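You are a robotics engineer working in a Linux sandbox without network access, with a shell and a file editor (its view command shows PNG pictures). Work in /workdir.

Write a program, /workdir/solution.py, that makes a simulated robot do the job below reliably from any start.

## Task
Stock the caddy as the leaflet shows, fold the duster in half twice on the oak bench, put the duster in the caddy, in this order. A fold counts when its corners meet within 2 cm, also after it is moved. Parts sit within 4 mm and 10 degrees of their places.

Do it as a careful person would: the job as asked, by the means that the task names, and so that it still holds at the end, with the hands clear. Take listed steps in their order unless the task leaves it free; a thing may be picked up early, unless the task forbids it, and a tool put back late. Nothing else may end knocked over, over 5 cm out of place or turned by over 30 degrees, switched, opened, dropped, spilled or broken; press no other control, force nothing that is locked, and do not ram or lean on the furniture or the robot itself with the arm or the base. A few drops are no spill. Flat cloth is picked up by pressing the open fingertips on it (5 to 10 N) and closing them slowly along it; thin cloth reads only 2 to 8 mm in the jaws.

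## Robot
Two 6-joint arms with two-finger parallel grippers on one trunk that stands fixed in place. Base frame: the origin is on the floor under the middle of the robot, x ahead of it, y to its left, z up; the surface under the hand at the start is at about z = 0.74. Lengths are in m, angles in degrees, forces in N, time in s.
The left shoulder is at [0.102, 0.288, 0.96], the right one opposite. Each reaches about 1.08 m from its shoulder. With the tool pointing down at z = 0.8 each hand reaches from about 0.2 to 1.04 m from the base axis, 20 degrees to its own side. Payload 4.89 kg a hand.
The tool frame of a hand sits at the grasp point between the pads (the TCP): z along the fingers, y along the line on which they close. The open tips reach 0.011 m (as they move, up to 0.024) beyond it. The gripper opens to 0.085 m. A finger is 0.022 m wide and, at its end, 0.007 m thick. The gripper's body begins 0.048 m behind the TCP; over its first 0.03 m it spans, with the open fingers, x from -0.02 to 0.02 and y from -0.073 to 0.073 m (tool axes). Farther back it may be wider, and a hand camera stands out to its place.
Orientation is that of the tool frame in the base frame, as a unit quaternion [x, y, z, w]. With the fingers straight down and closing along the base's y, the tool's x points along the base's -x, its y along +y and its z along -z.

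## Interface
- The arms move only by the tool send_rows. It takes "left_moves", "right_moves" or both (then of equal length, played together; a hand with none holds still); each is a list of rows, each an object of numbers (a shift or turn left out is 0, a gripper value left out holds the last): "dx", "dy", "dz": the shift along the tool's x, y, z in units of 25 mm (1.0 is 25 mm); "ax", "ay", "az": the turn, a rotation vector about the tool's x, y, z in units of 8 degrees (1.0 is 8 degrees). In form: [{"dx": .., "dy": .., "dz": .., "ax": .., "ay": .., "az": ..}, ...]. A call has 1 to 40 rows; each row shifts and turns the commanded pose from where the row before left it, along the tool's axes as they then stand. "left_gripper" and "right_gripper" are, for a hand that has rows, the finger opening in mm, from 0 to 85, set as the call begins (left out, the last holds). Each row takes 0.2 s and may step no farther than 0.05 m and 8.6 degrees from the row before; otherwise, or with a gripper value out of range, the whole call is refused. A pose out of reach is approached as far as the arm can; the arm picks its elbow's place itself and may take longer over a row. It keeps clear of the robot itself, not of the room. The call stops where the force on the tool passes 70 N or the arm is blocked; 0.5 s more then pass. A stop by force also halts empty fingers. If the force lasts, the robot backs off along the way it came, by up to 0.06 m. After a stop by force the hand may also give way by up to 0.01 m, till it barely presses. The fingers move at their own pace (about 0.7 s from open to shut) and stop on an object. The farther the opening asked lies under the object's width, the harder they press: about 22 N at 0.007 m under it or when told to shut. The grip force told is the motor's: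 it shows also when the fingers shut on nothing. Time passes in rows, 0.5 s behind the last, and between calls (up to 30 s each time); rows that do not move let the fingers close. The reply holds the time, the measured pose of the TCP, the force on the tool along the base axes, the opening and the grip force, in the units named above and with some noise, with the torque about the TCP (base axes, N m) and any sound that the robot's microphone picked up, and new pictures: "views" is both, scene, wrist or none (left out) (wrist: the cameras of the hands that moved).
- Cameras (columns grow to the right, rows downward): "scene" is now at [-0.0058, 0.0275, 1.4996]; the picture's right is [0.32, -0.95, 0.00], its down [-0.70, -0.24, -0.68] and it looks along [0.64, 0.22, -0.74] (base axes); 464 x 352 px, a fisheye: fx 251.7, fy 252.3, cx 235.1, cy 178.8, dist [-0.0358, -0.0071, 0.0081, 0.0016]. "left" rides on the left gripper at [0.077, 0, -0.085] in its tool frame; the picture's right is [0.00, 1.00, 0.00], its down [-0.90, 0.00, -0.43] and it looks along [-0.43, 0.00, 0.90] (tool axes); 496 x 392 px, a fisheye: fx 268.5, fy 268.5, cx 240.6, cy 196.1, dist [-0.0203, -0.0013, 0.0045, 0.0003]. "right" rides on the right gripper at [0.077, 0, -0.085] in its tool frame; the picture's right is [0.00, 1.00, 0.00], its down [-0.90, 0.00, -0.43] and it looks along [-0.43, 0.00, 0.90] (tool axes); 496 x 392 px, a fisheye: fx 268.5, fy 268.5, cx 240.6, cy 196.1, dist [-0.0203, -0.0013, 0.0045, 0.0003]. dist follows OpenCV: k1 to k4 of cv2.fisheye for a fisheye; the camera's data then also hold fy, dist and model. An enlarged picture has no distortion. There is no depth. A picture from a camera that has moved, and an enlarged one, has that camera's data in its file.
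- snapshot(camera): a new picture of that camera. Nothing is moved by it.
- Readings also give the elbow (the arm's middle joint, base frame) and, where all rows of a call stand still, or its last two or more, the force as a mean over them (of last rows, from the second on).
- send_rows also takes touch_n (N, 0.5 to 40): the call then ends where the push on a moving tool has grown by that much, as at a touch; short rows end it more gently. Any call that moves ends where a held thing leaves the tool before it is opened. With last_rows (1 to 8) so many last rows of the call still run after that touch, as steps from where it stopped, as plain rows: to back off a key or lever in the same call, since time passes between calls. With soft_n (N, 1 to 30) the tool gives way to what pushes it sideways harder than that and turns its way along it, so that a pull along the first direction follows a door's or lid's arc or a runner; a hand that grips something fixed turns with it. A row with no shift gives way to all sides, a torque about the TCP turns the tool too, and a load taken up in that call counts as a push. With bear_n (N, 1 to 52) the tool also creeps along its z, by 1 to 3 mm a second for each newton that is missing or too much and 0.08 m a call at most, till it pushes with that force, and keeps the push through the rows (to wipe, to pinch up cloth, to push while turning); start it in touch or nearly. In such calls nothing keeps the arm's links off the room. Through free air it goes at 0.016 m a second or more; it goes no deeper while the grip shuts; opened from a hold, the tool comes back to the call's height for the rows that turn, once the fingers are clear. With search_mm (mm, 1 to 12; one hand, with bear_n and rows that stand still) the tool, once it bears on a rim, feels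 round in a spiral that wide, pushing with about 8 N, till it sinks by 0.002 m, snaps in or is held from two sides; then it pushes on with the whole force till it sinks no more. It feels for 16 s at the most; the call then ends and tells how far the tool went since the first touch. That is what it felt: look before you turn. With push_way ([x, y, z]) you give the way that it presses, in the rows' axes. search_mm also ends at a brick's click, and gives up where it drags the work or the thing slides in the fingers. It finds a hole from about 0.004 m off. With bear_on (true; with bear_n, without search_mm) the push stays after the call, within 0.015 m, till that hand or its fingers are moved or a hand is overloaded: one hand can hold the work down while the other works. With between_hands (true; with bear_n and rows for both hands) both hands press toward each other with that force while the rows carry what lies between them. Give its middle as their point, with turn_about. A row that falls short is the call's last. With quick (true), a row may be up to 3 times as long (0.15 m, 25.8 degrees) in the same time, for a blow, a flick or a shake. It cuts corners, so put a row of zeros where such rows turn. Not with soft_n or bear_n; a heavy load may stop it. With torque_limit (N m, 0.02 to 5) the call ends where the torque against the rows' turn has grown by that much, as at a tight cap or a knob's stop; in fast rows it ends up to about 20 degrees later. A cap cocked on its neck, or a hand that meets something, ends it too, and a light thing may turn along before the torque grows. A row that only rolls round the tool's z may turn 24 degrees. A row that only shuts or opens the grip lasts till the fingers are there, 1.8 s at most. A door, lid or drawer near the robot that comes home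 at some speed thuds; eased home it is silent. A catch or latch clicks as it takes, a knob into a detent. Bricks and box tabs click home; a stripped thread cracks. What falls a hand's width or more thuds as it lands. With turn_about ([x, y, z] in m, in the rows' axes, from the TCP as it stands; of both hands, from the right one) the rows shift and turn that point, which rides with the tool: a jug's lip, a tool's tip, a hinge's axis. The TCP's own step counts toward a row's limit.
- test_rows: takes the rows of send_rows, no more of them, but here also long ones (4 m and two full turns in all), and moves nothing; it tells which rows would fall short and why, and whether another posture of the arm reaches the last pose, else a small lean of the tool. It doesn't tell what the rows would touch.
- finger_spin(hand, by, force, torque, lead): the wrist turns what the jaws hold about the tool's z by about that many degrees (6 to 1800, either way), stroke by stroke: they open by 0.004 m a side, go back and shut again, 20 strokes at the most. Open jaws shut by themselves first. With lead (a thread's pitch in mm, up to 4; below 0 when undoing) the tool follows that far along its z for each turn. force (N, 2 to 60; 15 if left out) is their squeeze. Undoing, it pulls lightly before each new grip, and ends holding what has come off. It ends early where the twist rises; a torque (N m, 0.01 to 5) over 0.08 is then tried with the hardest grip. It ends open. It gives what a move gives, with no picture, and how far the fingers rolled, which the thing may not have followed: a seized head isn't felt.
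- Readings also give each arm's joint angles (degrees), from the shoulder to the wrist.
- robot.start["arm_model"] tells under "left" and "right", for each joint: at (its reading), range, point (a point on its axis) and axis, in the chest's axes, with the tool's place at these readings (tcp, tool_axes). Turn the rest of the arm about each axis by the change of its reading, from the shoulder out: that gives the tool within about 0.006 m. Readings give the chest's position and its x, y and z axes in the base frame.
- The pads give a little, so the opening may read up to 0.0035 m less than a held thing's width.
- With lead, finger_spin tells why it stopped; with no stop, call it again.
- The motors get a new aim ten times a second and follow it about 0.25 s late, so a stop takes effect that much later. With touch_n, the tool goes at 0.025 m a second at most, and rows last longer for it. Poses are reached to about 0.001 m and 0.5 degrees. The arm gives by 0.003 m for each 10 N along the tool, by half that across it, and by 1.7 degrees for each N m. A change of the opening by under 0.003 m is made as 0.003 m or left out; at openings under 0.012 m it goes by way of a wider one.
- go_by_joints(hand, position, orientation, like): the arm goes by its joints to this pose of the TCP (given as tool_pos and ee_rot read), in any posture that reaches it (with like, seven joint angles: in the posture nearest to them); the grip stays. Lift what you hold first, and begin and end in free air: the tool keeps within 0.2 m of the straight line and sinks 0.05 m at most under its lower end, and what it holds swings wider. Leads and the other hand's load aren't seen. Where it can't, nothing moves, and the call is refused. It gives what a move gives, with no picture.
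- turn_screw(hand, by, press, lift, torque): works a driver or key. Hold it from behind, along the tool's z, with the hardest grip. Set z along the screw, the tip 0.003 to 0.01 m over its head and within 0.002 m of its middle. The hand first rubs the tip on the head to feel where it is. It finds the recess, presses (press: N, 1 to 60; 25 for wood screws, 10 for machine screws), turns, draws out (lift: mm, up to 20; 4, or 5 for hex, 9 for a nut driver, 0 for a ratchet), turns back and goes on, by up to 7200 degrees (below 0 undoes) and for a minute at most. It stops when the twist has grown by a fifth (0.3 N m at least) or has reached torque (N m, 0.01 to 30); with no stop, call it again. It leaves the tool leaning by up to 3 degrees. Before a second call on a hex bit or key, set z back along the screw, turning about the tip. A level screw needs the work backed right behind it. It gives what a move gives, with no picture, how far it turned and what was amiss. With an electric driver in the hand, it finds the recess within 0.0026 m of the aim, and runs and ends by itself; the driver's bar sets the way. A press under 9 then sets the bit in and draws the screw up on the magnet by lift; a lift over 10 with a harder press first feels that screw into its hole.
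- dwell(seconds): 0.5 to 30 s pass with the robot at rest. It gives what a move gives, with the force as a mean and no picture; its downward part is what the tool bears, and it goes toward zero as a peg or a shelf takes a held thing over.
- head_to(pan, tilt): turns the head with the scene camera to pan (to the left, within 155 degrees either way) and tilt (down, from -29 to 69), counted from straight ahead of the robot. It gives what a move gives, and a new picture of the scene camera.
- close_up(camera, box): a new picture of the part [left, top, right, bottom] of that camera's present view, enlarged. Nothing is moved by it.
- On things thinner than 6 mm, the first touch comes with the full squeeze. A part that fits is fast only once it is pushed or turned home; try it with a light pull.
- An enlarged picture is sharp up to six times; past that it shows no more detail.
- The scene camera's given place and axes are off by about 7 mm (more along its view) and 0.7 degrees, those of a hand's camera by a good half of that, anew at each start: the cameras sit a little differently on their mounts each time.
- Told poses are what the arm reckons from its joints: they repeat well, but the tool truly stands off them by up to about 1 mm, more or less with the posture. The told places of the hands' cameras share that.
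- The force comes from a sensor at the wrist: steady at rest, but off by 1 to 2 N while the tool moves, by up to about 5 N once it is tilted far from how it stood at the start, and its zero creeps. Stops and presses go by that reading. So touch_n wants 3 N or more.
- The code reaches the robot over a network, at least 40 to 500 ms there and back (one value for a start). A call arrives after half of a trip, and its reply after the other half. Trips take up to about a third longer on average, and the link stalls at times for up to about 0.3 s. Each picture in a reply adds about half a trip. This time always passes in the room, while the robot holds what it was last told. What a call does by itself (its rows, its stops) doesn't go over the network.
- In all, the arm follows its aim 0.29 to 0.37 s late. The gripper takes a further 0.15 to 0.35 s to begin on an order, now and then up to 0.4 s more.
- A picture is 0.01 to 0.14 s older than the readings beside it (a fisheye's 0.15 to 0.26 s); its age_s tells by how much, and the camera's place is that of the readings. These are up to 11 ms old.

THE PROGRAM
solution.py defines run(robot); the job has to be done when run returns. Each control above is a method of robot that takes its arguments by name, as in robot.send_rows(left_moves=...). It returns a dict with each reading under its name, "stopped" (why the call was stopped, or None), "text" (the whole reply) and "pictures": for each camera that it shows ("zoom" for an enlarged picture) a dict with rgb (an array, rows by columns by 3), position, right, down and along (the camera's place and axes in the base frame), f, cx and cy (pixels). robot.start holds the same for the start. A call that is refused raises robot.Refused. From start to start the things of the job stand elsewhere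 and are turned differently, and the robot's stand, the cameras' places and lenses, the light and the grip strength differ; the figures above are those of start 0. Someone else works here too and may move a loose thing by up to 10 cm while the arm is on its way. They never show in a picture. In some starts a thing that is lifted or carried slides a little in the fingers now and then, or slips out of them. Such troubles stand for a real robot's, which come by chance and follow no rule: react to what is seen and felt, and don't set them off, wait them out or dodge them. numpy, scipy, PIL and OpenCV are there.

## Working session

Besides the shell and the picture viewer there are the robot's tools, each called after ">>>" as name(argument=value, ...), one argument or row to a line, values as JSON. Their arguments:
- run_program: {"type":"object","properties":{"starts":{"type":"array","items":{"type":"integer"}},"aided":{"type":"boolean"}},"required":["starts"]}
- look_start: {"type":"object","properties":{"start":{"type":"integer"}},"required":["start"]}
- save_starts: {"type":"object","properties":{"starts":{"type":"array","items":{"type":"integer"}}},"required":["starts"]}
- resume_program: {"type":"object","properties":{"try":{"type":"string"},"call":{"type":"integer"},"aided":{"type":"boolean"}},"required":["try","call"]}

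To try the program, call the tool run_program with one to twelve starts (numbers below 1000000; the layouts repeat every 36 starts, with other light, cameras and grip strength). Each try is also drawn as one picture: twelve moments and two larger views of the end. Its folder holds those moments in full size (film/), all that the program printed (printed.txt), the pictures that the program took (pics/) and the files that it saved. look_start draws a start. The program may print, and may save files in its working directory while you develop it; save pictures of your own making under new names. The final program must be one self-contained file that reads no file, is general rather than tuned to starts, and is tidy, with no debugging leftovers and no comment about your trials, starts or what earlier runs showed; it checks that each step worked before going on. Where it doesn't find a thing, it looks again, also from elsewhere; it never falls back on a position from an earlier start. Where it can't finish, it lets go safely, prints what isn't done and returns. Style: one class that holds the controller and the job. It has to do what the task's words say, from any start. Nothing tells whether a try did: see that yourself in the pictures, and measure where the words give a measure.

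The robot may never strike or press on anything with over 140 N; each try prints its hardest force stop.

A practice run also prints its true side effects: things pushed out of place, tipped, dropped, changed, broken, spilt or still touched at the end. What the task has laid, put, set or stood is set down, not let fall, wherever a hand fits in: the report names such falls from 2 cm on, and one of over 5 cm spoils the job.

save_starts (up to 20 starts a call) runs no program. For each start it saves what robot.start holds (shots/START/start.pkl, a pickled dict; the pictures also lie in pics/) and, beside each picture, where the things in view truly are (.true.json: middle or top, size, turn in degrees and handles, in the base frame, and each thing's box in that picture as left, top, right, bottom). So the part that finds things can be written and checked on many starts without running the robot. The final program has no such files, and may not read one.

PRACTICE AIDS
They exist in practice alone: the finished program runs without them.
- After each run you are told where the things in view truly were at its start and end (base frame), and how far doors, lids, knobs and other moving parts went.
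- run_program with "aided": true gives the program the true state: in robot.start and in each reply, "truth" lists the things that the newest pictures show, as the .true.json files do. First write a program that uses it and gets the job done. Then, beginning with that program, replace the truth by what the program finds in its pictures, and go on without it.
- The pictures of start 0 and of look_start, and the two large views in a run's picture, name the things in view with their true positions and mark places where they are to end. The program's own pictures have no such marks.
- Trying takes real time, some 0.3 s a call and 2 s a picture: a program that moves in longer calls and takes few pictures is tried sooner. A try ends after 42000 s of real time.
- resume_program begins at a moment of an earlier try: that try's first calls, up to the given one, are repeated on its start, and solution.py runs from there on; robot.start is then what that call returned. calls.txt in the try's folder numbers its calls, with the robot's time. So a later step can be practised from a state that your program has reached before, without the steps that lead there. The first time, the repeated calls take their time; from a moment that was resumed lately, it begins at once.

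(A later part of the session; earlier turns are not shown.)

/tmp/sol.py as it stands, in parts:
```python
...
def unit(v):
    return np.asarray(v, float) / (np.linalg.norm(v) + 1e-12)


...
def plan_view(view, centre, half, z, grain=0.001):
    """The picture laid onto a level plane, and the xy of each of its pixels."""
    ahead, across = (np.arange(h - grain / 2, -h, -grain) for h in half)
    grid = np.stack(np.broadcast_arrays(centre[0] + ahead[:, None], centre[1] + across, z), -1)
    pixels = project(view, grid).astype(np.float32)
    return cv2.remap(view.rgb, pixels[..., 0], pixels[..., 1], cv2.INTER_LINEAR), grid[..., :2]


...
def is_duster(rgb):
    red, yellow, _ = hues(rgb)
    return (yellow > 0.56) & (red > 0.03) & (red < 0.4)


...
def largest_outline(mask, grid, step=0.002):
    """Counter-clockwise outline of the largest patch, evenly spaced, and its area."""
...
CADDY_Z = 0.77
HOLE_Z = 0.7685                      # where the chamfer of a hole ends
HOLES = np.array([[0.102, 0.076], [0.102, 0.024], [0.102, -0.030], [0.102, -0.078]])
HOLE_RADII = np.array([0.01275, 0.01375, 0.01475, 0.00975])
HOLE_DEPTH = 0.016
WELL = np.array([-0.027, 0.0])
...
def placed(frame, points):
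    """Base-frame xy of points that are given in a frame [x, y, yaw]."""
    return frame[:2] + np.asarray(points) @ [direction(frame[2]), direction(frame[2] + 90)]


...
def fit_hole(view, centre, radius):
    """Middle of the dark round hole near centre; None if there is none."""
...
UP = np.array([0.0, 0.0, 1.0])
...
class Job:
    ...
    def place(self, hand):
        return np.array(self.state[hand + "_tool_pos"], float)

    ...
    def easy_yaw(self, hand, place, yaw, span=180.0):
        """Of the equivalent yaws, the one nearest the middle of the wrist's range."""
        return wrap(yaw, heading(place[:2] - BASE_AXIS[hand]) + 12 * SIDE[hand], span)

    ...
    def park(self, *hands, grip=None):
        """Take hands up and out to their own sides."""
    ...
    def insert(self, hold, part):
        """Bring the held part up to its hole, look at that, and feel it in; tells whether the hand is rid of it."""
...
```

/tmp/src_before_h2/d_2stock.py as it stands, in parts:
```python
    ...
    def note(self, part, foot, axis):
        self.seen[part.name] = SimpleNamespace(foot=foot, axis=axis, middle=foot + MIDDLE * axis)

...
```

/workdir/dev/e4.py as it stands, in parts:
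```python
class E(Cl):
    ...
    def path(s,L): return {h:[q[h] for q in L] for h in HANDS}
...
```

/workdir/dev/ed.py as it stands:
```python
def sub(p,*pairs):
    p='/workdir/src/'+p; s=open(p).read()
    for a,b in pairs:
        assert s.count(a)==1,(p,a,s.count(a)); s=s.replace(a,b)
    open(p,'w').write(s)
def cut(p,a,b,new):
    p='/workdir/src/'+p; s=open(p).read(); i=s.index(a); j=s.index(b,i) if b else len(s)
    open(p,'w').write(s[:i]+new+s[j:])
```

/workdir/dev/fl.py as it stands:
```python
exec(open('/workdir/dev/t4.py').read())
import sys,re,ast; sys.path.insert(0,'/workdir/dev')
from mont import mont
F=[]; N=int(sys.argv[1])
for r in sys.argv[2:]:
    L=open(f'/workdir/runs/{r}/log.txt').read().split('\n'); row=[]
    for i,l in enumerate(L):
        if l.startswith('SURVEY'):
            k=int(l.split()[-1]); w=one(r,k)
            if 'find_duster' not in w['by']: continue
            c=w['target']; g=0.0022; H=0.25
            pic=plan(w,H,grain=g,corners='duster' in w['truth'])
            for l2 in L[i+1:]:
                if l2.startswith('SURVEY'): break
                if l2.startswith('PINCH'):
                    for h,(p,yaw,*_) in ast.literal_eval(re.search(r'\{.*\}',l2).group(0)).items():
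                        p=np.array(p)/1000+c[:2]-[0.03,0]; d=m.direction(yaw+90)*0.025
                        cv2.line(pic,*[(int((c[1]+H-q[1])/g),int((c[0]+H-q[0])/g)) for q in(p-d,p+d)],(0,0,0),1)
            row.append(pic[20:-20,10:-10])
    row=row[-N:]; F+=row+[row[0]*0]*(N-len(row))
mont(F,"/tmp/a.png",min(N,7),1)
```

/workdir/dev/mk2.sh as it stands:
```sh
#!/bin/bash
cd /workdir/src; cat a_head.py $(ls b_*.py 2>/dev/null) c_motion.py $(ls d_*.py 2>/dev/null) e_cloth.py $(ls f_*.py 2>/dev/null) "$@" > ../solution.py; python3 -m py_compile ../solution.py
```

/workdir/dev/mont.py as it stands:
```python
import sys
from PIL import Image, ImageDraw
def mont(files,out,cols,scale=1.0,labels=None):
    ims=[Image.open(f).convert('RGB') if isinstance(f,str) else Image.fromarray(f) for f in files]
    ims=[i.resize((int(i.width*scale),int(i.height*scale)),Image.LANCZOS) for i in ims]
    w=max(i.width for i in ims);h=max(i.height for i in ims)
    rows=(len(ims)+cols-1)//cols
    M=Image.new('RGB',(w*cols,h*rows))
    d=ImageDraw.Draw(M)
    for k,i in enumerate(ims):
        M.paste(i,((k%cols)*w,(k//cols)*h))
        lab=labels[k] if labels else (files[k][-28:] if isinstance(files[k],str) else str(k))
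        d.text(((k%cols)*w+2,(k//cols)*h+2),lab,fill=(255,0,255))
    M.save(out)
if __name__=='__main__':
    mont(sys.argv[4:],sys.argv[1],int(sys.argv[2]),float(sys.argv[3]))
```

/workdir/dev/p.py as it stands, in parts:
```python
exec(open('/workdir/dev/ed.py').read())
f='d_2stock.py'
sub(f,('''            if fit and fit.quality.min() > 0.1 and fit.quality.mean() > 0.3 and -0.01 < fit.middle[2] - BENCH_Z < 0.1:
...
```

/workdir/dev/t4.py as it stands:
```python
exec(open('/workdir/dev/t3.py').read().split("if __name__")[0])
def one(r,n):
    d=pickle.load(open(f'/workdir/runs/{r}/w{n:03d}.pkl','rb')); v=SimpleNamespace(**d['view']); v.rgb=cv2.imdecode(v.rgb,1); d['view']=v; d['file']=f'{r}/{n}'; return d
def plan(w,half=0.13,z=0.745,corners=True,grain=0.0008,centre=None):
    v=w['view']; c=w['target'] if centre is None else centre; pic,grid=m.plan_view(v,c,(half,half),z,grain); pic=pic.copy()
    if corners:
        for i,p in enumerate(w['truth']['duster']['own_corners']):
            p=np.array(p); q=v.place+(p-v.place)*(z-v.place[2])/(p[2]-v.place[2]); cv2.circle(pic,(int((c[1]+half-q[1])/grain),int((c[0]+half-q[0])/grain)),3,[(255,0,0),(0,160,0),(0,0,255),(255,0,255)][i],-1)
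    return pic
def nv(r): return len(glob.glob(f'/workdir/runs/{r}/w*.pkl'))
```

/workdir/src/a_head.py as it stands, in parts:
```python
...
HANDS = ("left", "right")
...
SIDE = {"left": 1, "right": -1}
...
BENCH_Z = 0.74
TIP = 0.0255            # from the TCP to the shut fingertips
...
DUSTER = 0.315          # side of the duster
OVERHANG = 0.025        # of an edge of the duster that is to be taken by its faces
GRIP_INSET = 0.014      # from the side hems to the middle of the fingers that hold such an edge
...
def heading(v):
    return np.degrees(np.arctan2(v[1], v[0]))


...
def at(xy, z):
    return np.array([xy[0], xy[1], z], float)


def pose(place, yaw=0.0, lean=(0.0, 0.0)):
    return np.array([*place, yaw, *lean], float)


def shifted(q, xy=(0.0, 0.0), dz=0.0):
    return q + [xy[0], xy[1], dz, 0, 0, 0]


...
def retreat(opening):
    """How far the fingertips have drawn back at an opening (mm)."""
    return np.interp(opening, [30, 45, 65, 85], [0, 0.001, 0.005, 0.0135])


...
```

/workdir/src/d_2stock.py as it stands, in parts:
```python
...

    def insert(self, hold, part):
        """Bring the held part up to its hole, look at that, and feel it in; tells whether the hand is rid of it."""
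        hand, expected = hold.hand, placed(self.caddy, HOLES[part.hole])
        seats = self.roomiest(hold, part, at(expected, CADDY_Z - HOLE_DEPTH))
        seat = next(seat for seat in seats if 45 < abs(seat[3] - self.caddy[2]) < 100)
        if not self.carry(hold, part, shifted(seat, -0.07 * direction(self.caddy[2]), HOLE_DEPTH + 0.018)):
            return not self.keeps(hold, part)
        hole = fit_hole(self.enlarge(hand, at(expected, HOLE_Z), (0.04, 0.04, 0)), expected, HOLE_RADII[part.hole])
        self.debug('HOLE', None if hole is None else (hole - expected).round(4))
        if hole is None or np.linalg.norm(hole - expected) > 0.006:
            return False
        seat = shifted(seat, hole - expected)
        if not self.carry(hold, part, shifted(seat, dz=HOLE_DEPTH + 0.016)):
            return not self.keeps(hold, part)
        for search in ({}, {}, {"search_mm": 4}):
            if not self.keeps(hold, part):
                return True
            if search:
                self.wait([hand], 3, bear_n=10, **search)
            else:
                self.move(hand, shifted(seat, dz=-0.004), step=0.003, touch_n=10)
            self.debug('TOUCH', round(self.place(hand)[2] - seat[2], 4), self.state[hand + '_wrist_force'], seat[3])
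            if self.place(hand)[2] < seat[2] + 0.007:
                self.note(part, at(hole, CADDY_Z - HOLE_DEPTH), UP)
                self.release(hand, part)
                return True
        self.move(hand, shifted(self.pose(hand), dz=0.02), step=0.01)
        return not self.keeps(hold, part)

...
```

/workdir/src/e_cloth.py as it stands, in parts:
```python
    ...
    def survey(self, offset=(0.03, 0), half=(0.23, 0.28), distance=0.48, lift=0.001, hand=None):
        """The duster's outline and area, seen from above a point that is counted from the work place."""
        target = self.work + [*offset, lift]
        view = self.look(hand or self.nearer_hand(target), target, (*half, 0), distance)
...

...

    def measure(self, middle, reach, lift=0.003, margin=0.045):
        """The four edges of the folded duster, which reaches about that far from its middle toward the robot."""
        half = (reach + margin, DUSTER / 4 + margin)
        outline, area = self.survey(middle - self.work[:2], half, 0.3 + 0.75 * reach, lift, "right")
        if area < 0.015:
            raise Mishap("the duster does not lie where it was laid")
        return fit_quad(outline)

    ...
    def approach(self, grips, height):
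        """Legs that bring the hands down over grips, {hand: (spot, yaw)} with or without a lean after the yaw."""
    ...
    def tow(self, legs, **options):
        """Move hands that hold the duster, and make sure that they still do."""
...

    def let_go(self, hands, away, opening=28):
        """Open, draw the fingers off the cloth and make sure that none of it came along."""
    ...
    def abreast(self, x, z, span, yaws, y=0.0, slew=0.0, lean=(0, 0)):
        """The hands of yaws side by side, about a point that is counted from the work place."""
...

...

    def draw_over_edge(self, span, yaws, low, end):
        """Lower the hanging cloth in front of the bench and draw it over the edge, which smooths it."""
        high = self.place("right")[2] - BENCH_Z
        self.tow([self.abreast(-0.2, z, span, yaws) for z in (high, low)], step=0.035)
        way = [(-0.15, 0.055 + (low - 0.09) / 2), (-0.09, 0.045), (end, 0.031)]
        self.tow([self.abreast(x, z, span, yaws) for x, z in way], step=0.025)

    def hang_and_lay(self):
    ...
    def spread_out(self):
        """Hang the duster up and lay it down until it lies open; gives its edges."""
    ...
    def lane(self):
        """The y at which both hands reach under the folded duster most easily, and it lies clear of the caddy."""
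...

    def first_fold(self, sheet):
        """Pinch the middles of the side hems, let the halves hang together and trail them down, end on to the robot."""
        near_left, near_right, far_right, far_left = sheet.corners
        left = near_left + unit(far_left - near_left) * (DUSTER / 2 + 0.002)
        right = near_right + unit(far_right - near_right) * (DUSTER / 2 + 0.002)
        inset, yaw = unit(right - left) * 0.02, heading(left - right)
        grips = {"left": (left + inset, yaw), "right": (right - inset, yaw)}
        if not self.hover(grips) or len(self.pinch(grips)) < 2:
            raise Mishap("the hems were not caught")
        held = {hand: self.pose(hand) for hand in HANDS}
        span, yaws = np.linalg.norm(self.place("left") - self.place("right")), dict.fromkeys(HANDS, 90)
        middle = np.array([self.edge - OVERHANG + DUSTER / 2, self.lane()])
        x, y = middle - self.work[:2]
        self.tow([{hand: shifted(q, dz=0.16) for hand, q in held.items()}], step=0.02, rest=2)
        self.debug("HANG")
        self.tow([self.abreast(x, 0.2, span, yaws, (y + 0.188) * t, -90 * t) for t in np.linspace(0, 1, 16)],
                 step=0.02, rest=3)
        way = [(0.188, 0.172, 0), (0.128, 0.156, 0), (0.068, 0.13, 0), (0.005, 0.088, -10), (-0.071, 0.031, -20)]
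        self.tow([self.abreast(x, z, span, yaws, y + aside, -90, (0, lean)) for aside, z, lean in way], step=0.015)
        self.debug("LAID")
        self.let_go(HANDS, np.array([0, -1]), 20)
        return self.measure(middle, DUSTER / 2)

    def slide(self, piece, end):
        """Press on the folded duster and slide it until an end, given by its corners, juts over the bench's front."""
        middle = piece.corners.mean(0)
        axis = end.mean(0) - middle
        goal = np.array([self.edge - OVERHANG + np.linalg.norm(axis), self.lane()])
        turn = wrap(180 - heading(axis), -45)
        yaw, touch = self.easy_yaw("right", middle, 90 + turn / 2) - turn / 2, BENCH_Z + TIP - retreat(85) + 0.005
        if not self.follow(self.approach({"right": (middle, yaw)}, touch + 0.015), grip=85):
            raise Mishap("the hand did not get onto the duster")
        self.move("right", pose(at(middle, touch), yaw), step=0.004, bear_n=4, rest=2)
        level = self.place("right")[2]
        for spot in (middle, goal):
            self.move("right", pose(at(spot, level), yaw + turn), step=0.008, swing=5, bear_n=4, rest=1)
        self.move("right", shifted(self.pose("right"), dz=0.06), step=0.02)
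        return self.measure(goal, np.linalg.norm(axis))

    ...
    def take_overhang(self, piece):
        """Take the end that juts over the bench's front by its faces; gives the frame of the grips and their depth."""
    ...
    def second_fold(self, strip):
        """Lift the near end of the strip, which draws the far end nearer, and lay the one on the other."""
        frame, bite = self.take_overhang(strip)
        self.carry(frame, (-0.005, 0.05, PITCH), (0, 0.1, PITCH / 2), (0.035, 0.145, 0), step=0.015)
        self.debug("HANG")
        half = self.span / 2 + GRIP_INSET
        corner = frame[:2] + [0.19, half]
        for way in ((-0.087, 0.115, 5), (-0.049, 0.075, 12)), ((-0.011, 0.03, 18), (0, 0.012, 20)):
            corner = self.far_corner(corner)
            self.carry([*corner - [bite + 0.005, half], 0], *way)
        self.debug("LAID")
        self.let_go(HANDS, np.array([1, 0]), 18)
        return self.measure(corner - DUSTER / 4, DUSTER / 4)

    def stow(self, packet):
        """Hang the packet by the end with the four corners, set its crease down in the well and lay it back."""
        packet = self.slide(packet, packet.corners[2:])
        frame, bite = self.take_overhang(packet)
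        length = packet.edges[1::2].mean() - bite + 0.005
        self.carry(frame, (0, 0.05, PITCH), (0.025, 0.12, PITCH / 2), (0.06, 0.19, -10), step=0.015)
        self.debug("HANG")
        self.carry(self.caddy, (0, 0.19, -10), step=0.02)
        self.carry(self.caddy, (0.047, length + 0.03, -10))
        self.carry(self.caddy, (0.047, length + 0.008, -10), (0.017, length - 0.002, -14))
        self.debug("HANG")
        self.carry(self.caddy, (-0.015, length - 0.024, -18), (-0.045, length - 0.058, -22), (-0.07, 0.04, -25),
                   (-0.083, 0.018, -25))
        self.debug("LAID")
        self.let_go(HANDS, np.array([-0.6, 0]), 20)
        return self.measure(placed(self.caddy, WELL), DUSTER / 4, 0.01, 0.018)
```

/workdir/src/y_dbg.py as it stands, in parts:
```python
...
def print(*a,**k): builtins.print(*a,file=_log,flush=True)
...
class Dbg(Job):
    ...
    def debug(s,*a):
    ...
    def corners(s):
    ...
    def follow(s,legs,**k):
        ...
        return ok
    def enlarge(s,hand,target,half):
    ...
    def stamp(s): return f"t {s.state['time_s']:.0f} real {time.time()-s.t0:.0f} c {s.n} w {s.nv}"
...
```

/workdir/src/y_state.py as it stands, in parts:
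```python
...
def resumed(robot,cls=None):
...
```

View /tmp/a.png

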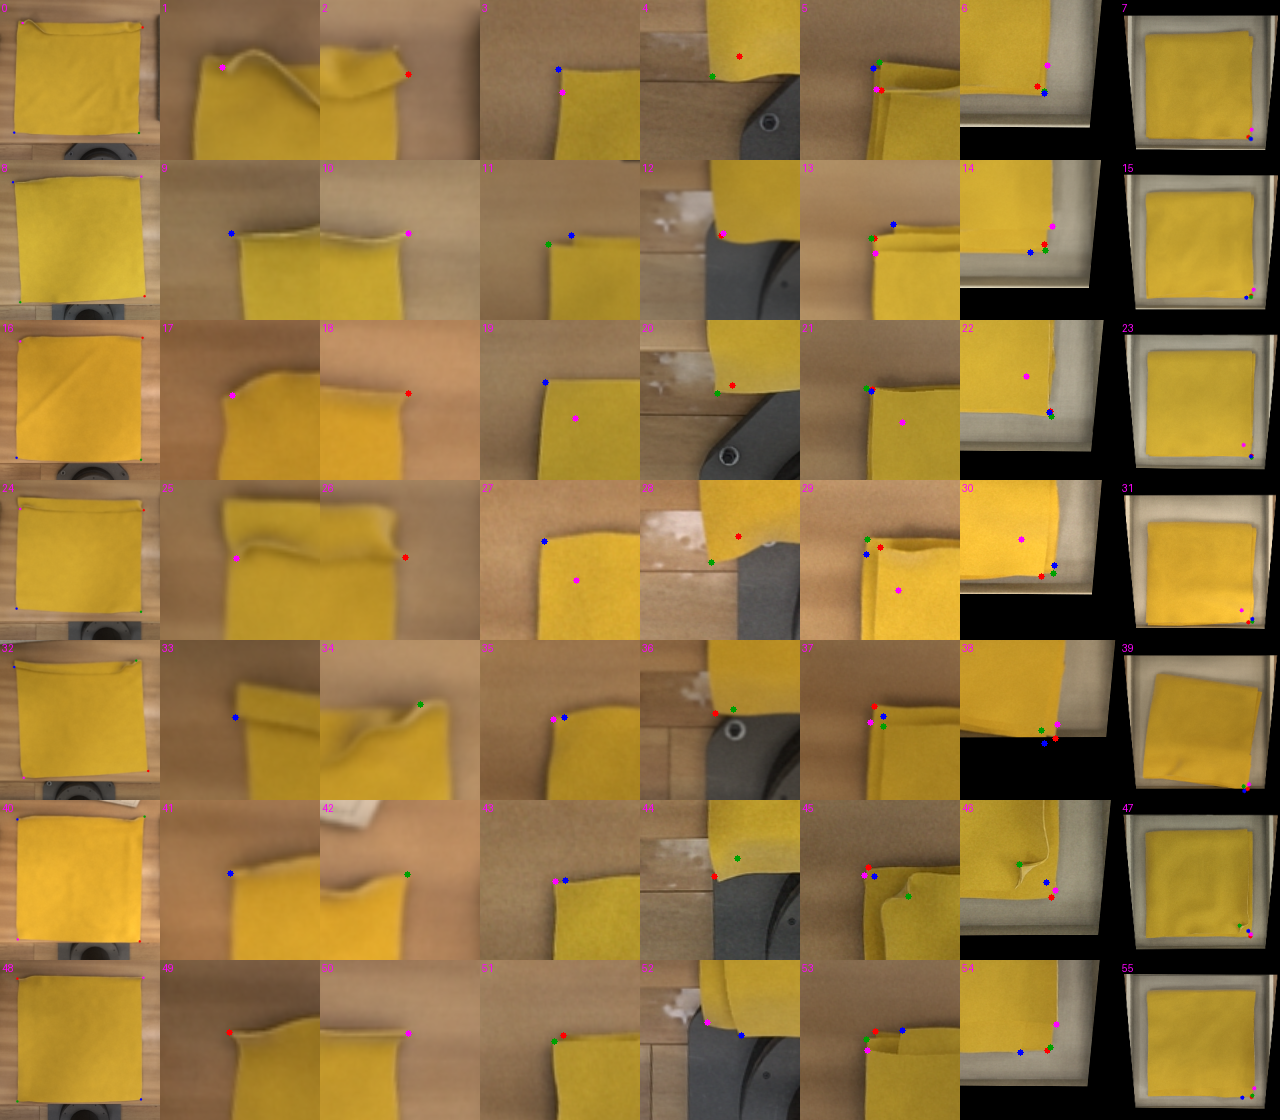

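```bash
cd /workdir && cat > dev/h.py <<'E'
import sys,glob,re,ast,numpy as np
for d in sorted(glob.glob('runs/'+sys.argv[1]+'*')):
    L=open(d+'/log.txt').read().split('\n'); o=[]
    for l in L:
        if l.startswith('MEASURE'): break
        if l.startswith('SURVEY'): o.append('| %d'%round(float(l.split()[2])*1000))
        if l.startswith('PINCH'): o+= [h[0]+str(v[2]) for h,v in ast.literal_eval(re.search(r'\{.*\}',l).group(0)).items()]
        if l.startswith('SHEET'): g=re.search(r'gaps (\[.*?\])',l).group(1)
    print(d[-3:],' '.join(o[:-4]),g)
E
python dev/h.py 064; python dev/fl.py 5 064_start{220,223,235,237,238}
```

```text
216 | 20 l4.0 | 28 l4.0 r6.8 | 45 l2.5 r2.1 | 72 l2.9 r2.5 [5.1, 6.9, 2.2, 2.7]
217 | 20 l3.6 | 28 l6.0 r3.9 | 33 l5.1 r2.1 | 66 l2.4 r2.4 [5.4, 3.8, 6.8, 0.7]
220 | 20 l3.2 | 29 l3.5 r4.0 | 69 l1.9 r3.2 [6.6, 3.3, 0.3, 2.2]
221 | 20 l2.7 | 25 l4.1 r3.5 | 62 l9.7 r3.2 | 74 l2.4 r3.5 | 83 l2.4 r2.4 [3.7, 5.0, 8.5, 6.6]
223 | 22 l2.7 | 28 l4.1 r2.4 | 74 l2.7 r2.4 [6.9, 5.3, 6.8, 11.9]
227 | 21 l3.1 | 26 l5.1 r2.7 | 66 l3.1 r4.4 | 34 l2.7 r2.7 | 46 r3.1 l2.0 | 80 l3.1 r3.7 [7.3, 4.5, 3.4, 17.4]
235 | 19 l9.9 | 30 l2.4 r9.9 | 89 l3.2 r2.8 [7.0, 5.2, 2.4, 0.2]
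236 | 19 l2.8 | 29 l3.7 r7.1 | 47 l9.9 r2.3 | 85 l2.3 r2.1 [7.3, 3.2, 1.0, 5.4]
237 | 25 l3.1 | 26 l5.1 r11.9 | 65 l3.1 r2.7 | 78 l11.9 r3.7 | 78 l2.0 r5.1 | 90 l2.4 r10.9 [5.0, 4.7, 2.6, 12.0]
238 | 24 l3.2 | 25 l4.8 r2.0 | 63 l2.3 r3.2 | 87 l2.0 r2.3 [4.8, 6.2, 1.6, 11.8]
246 | 20 l3.0 | 34 l3.0 r3.3 | 70 l3.3 r11.1 | 89 l3.3 r3.3 [5.2, 6.5, 1.6, 0.6]
249 | 19 l3.6 | 26 l2.8 r6.9 | 52 r2.4 l1.5 [3.7, 4.7, 4.3, 0.9]
```

View /tmp/a.png

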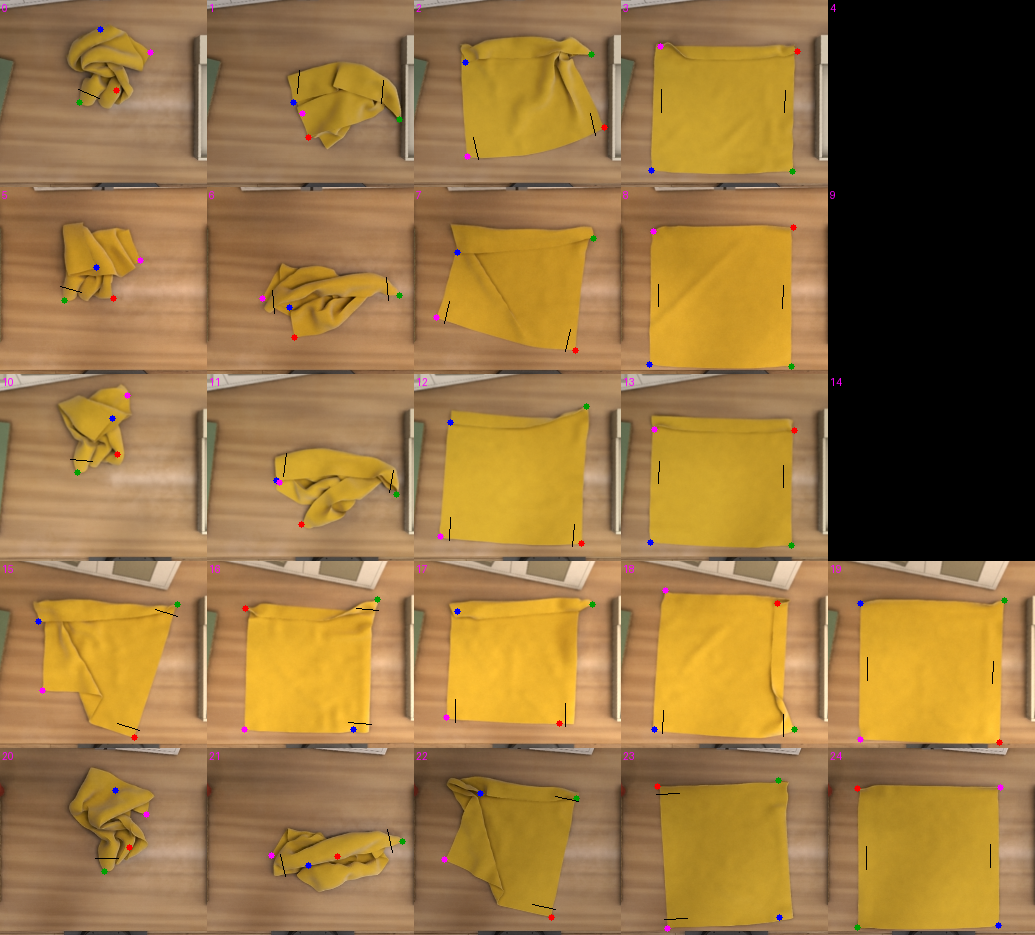

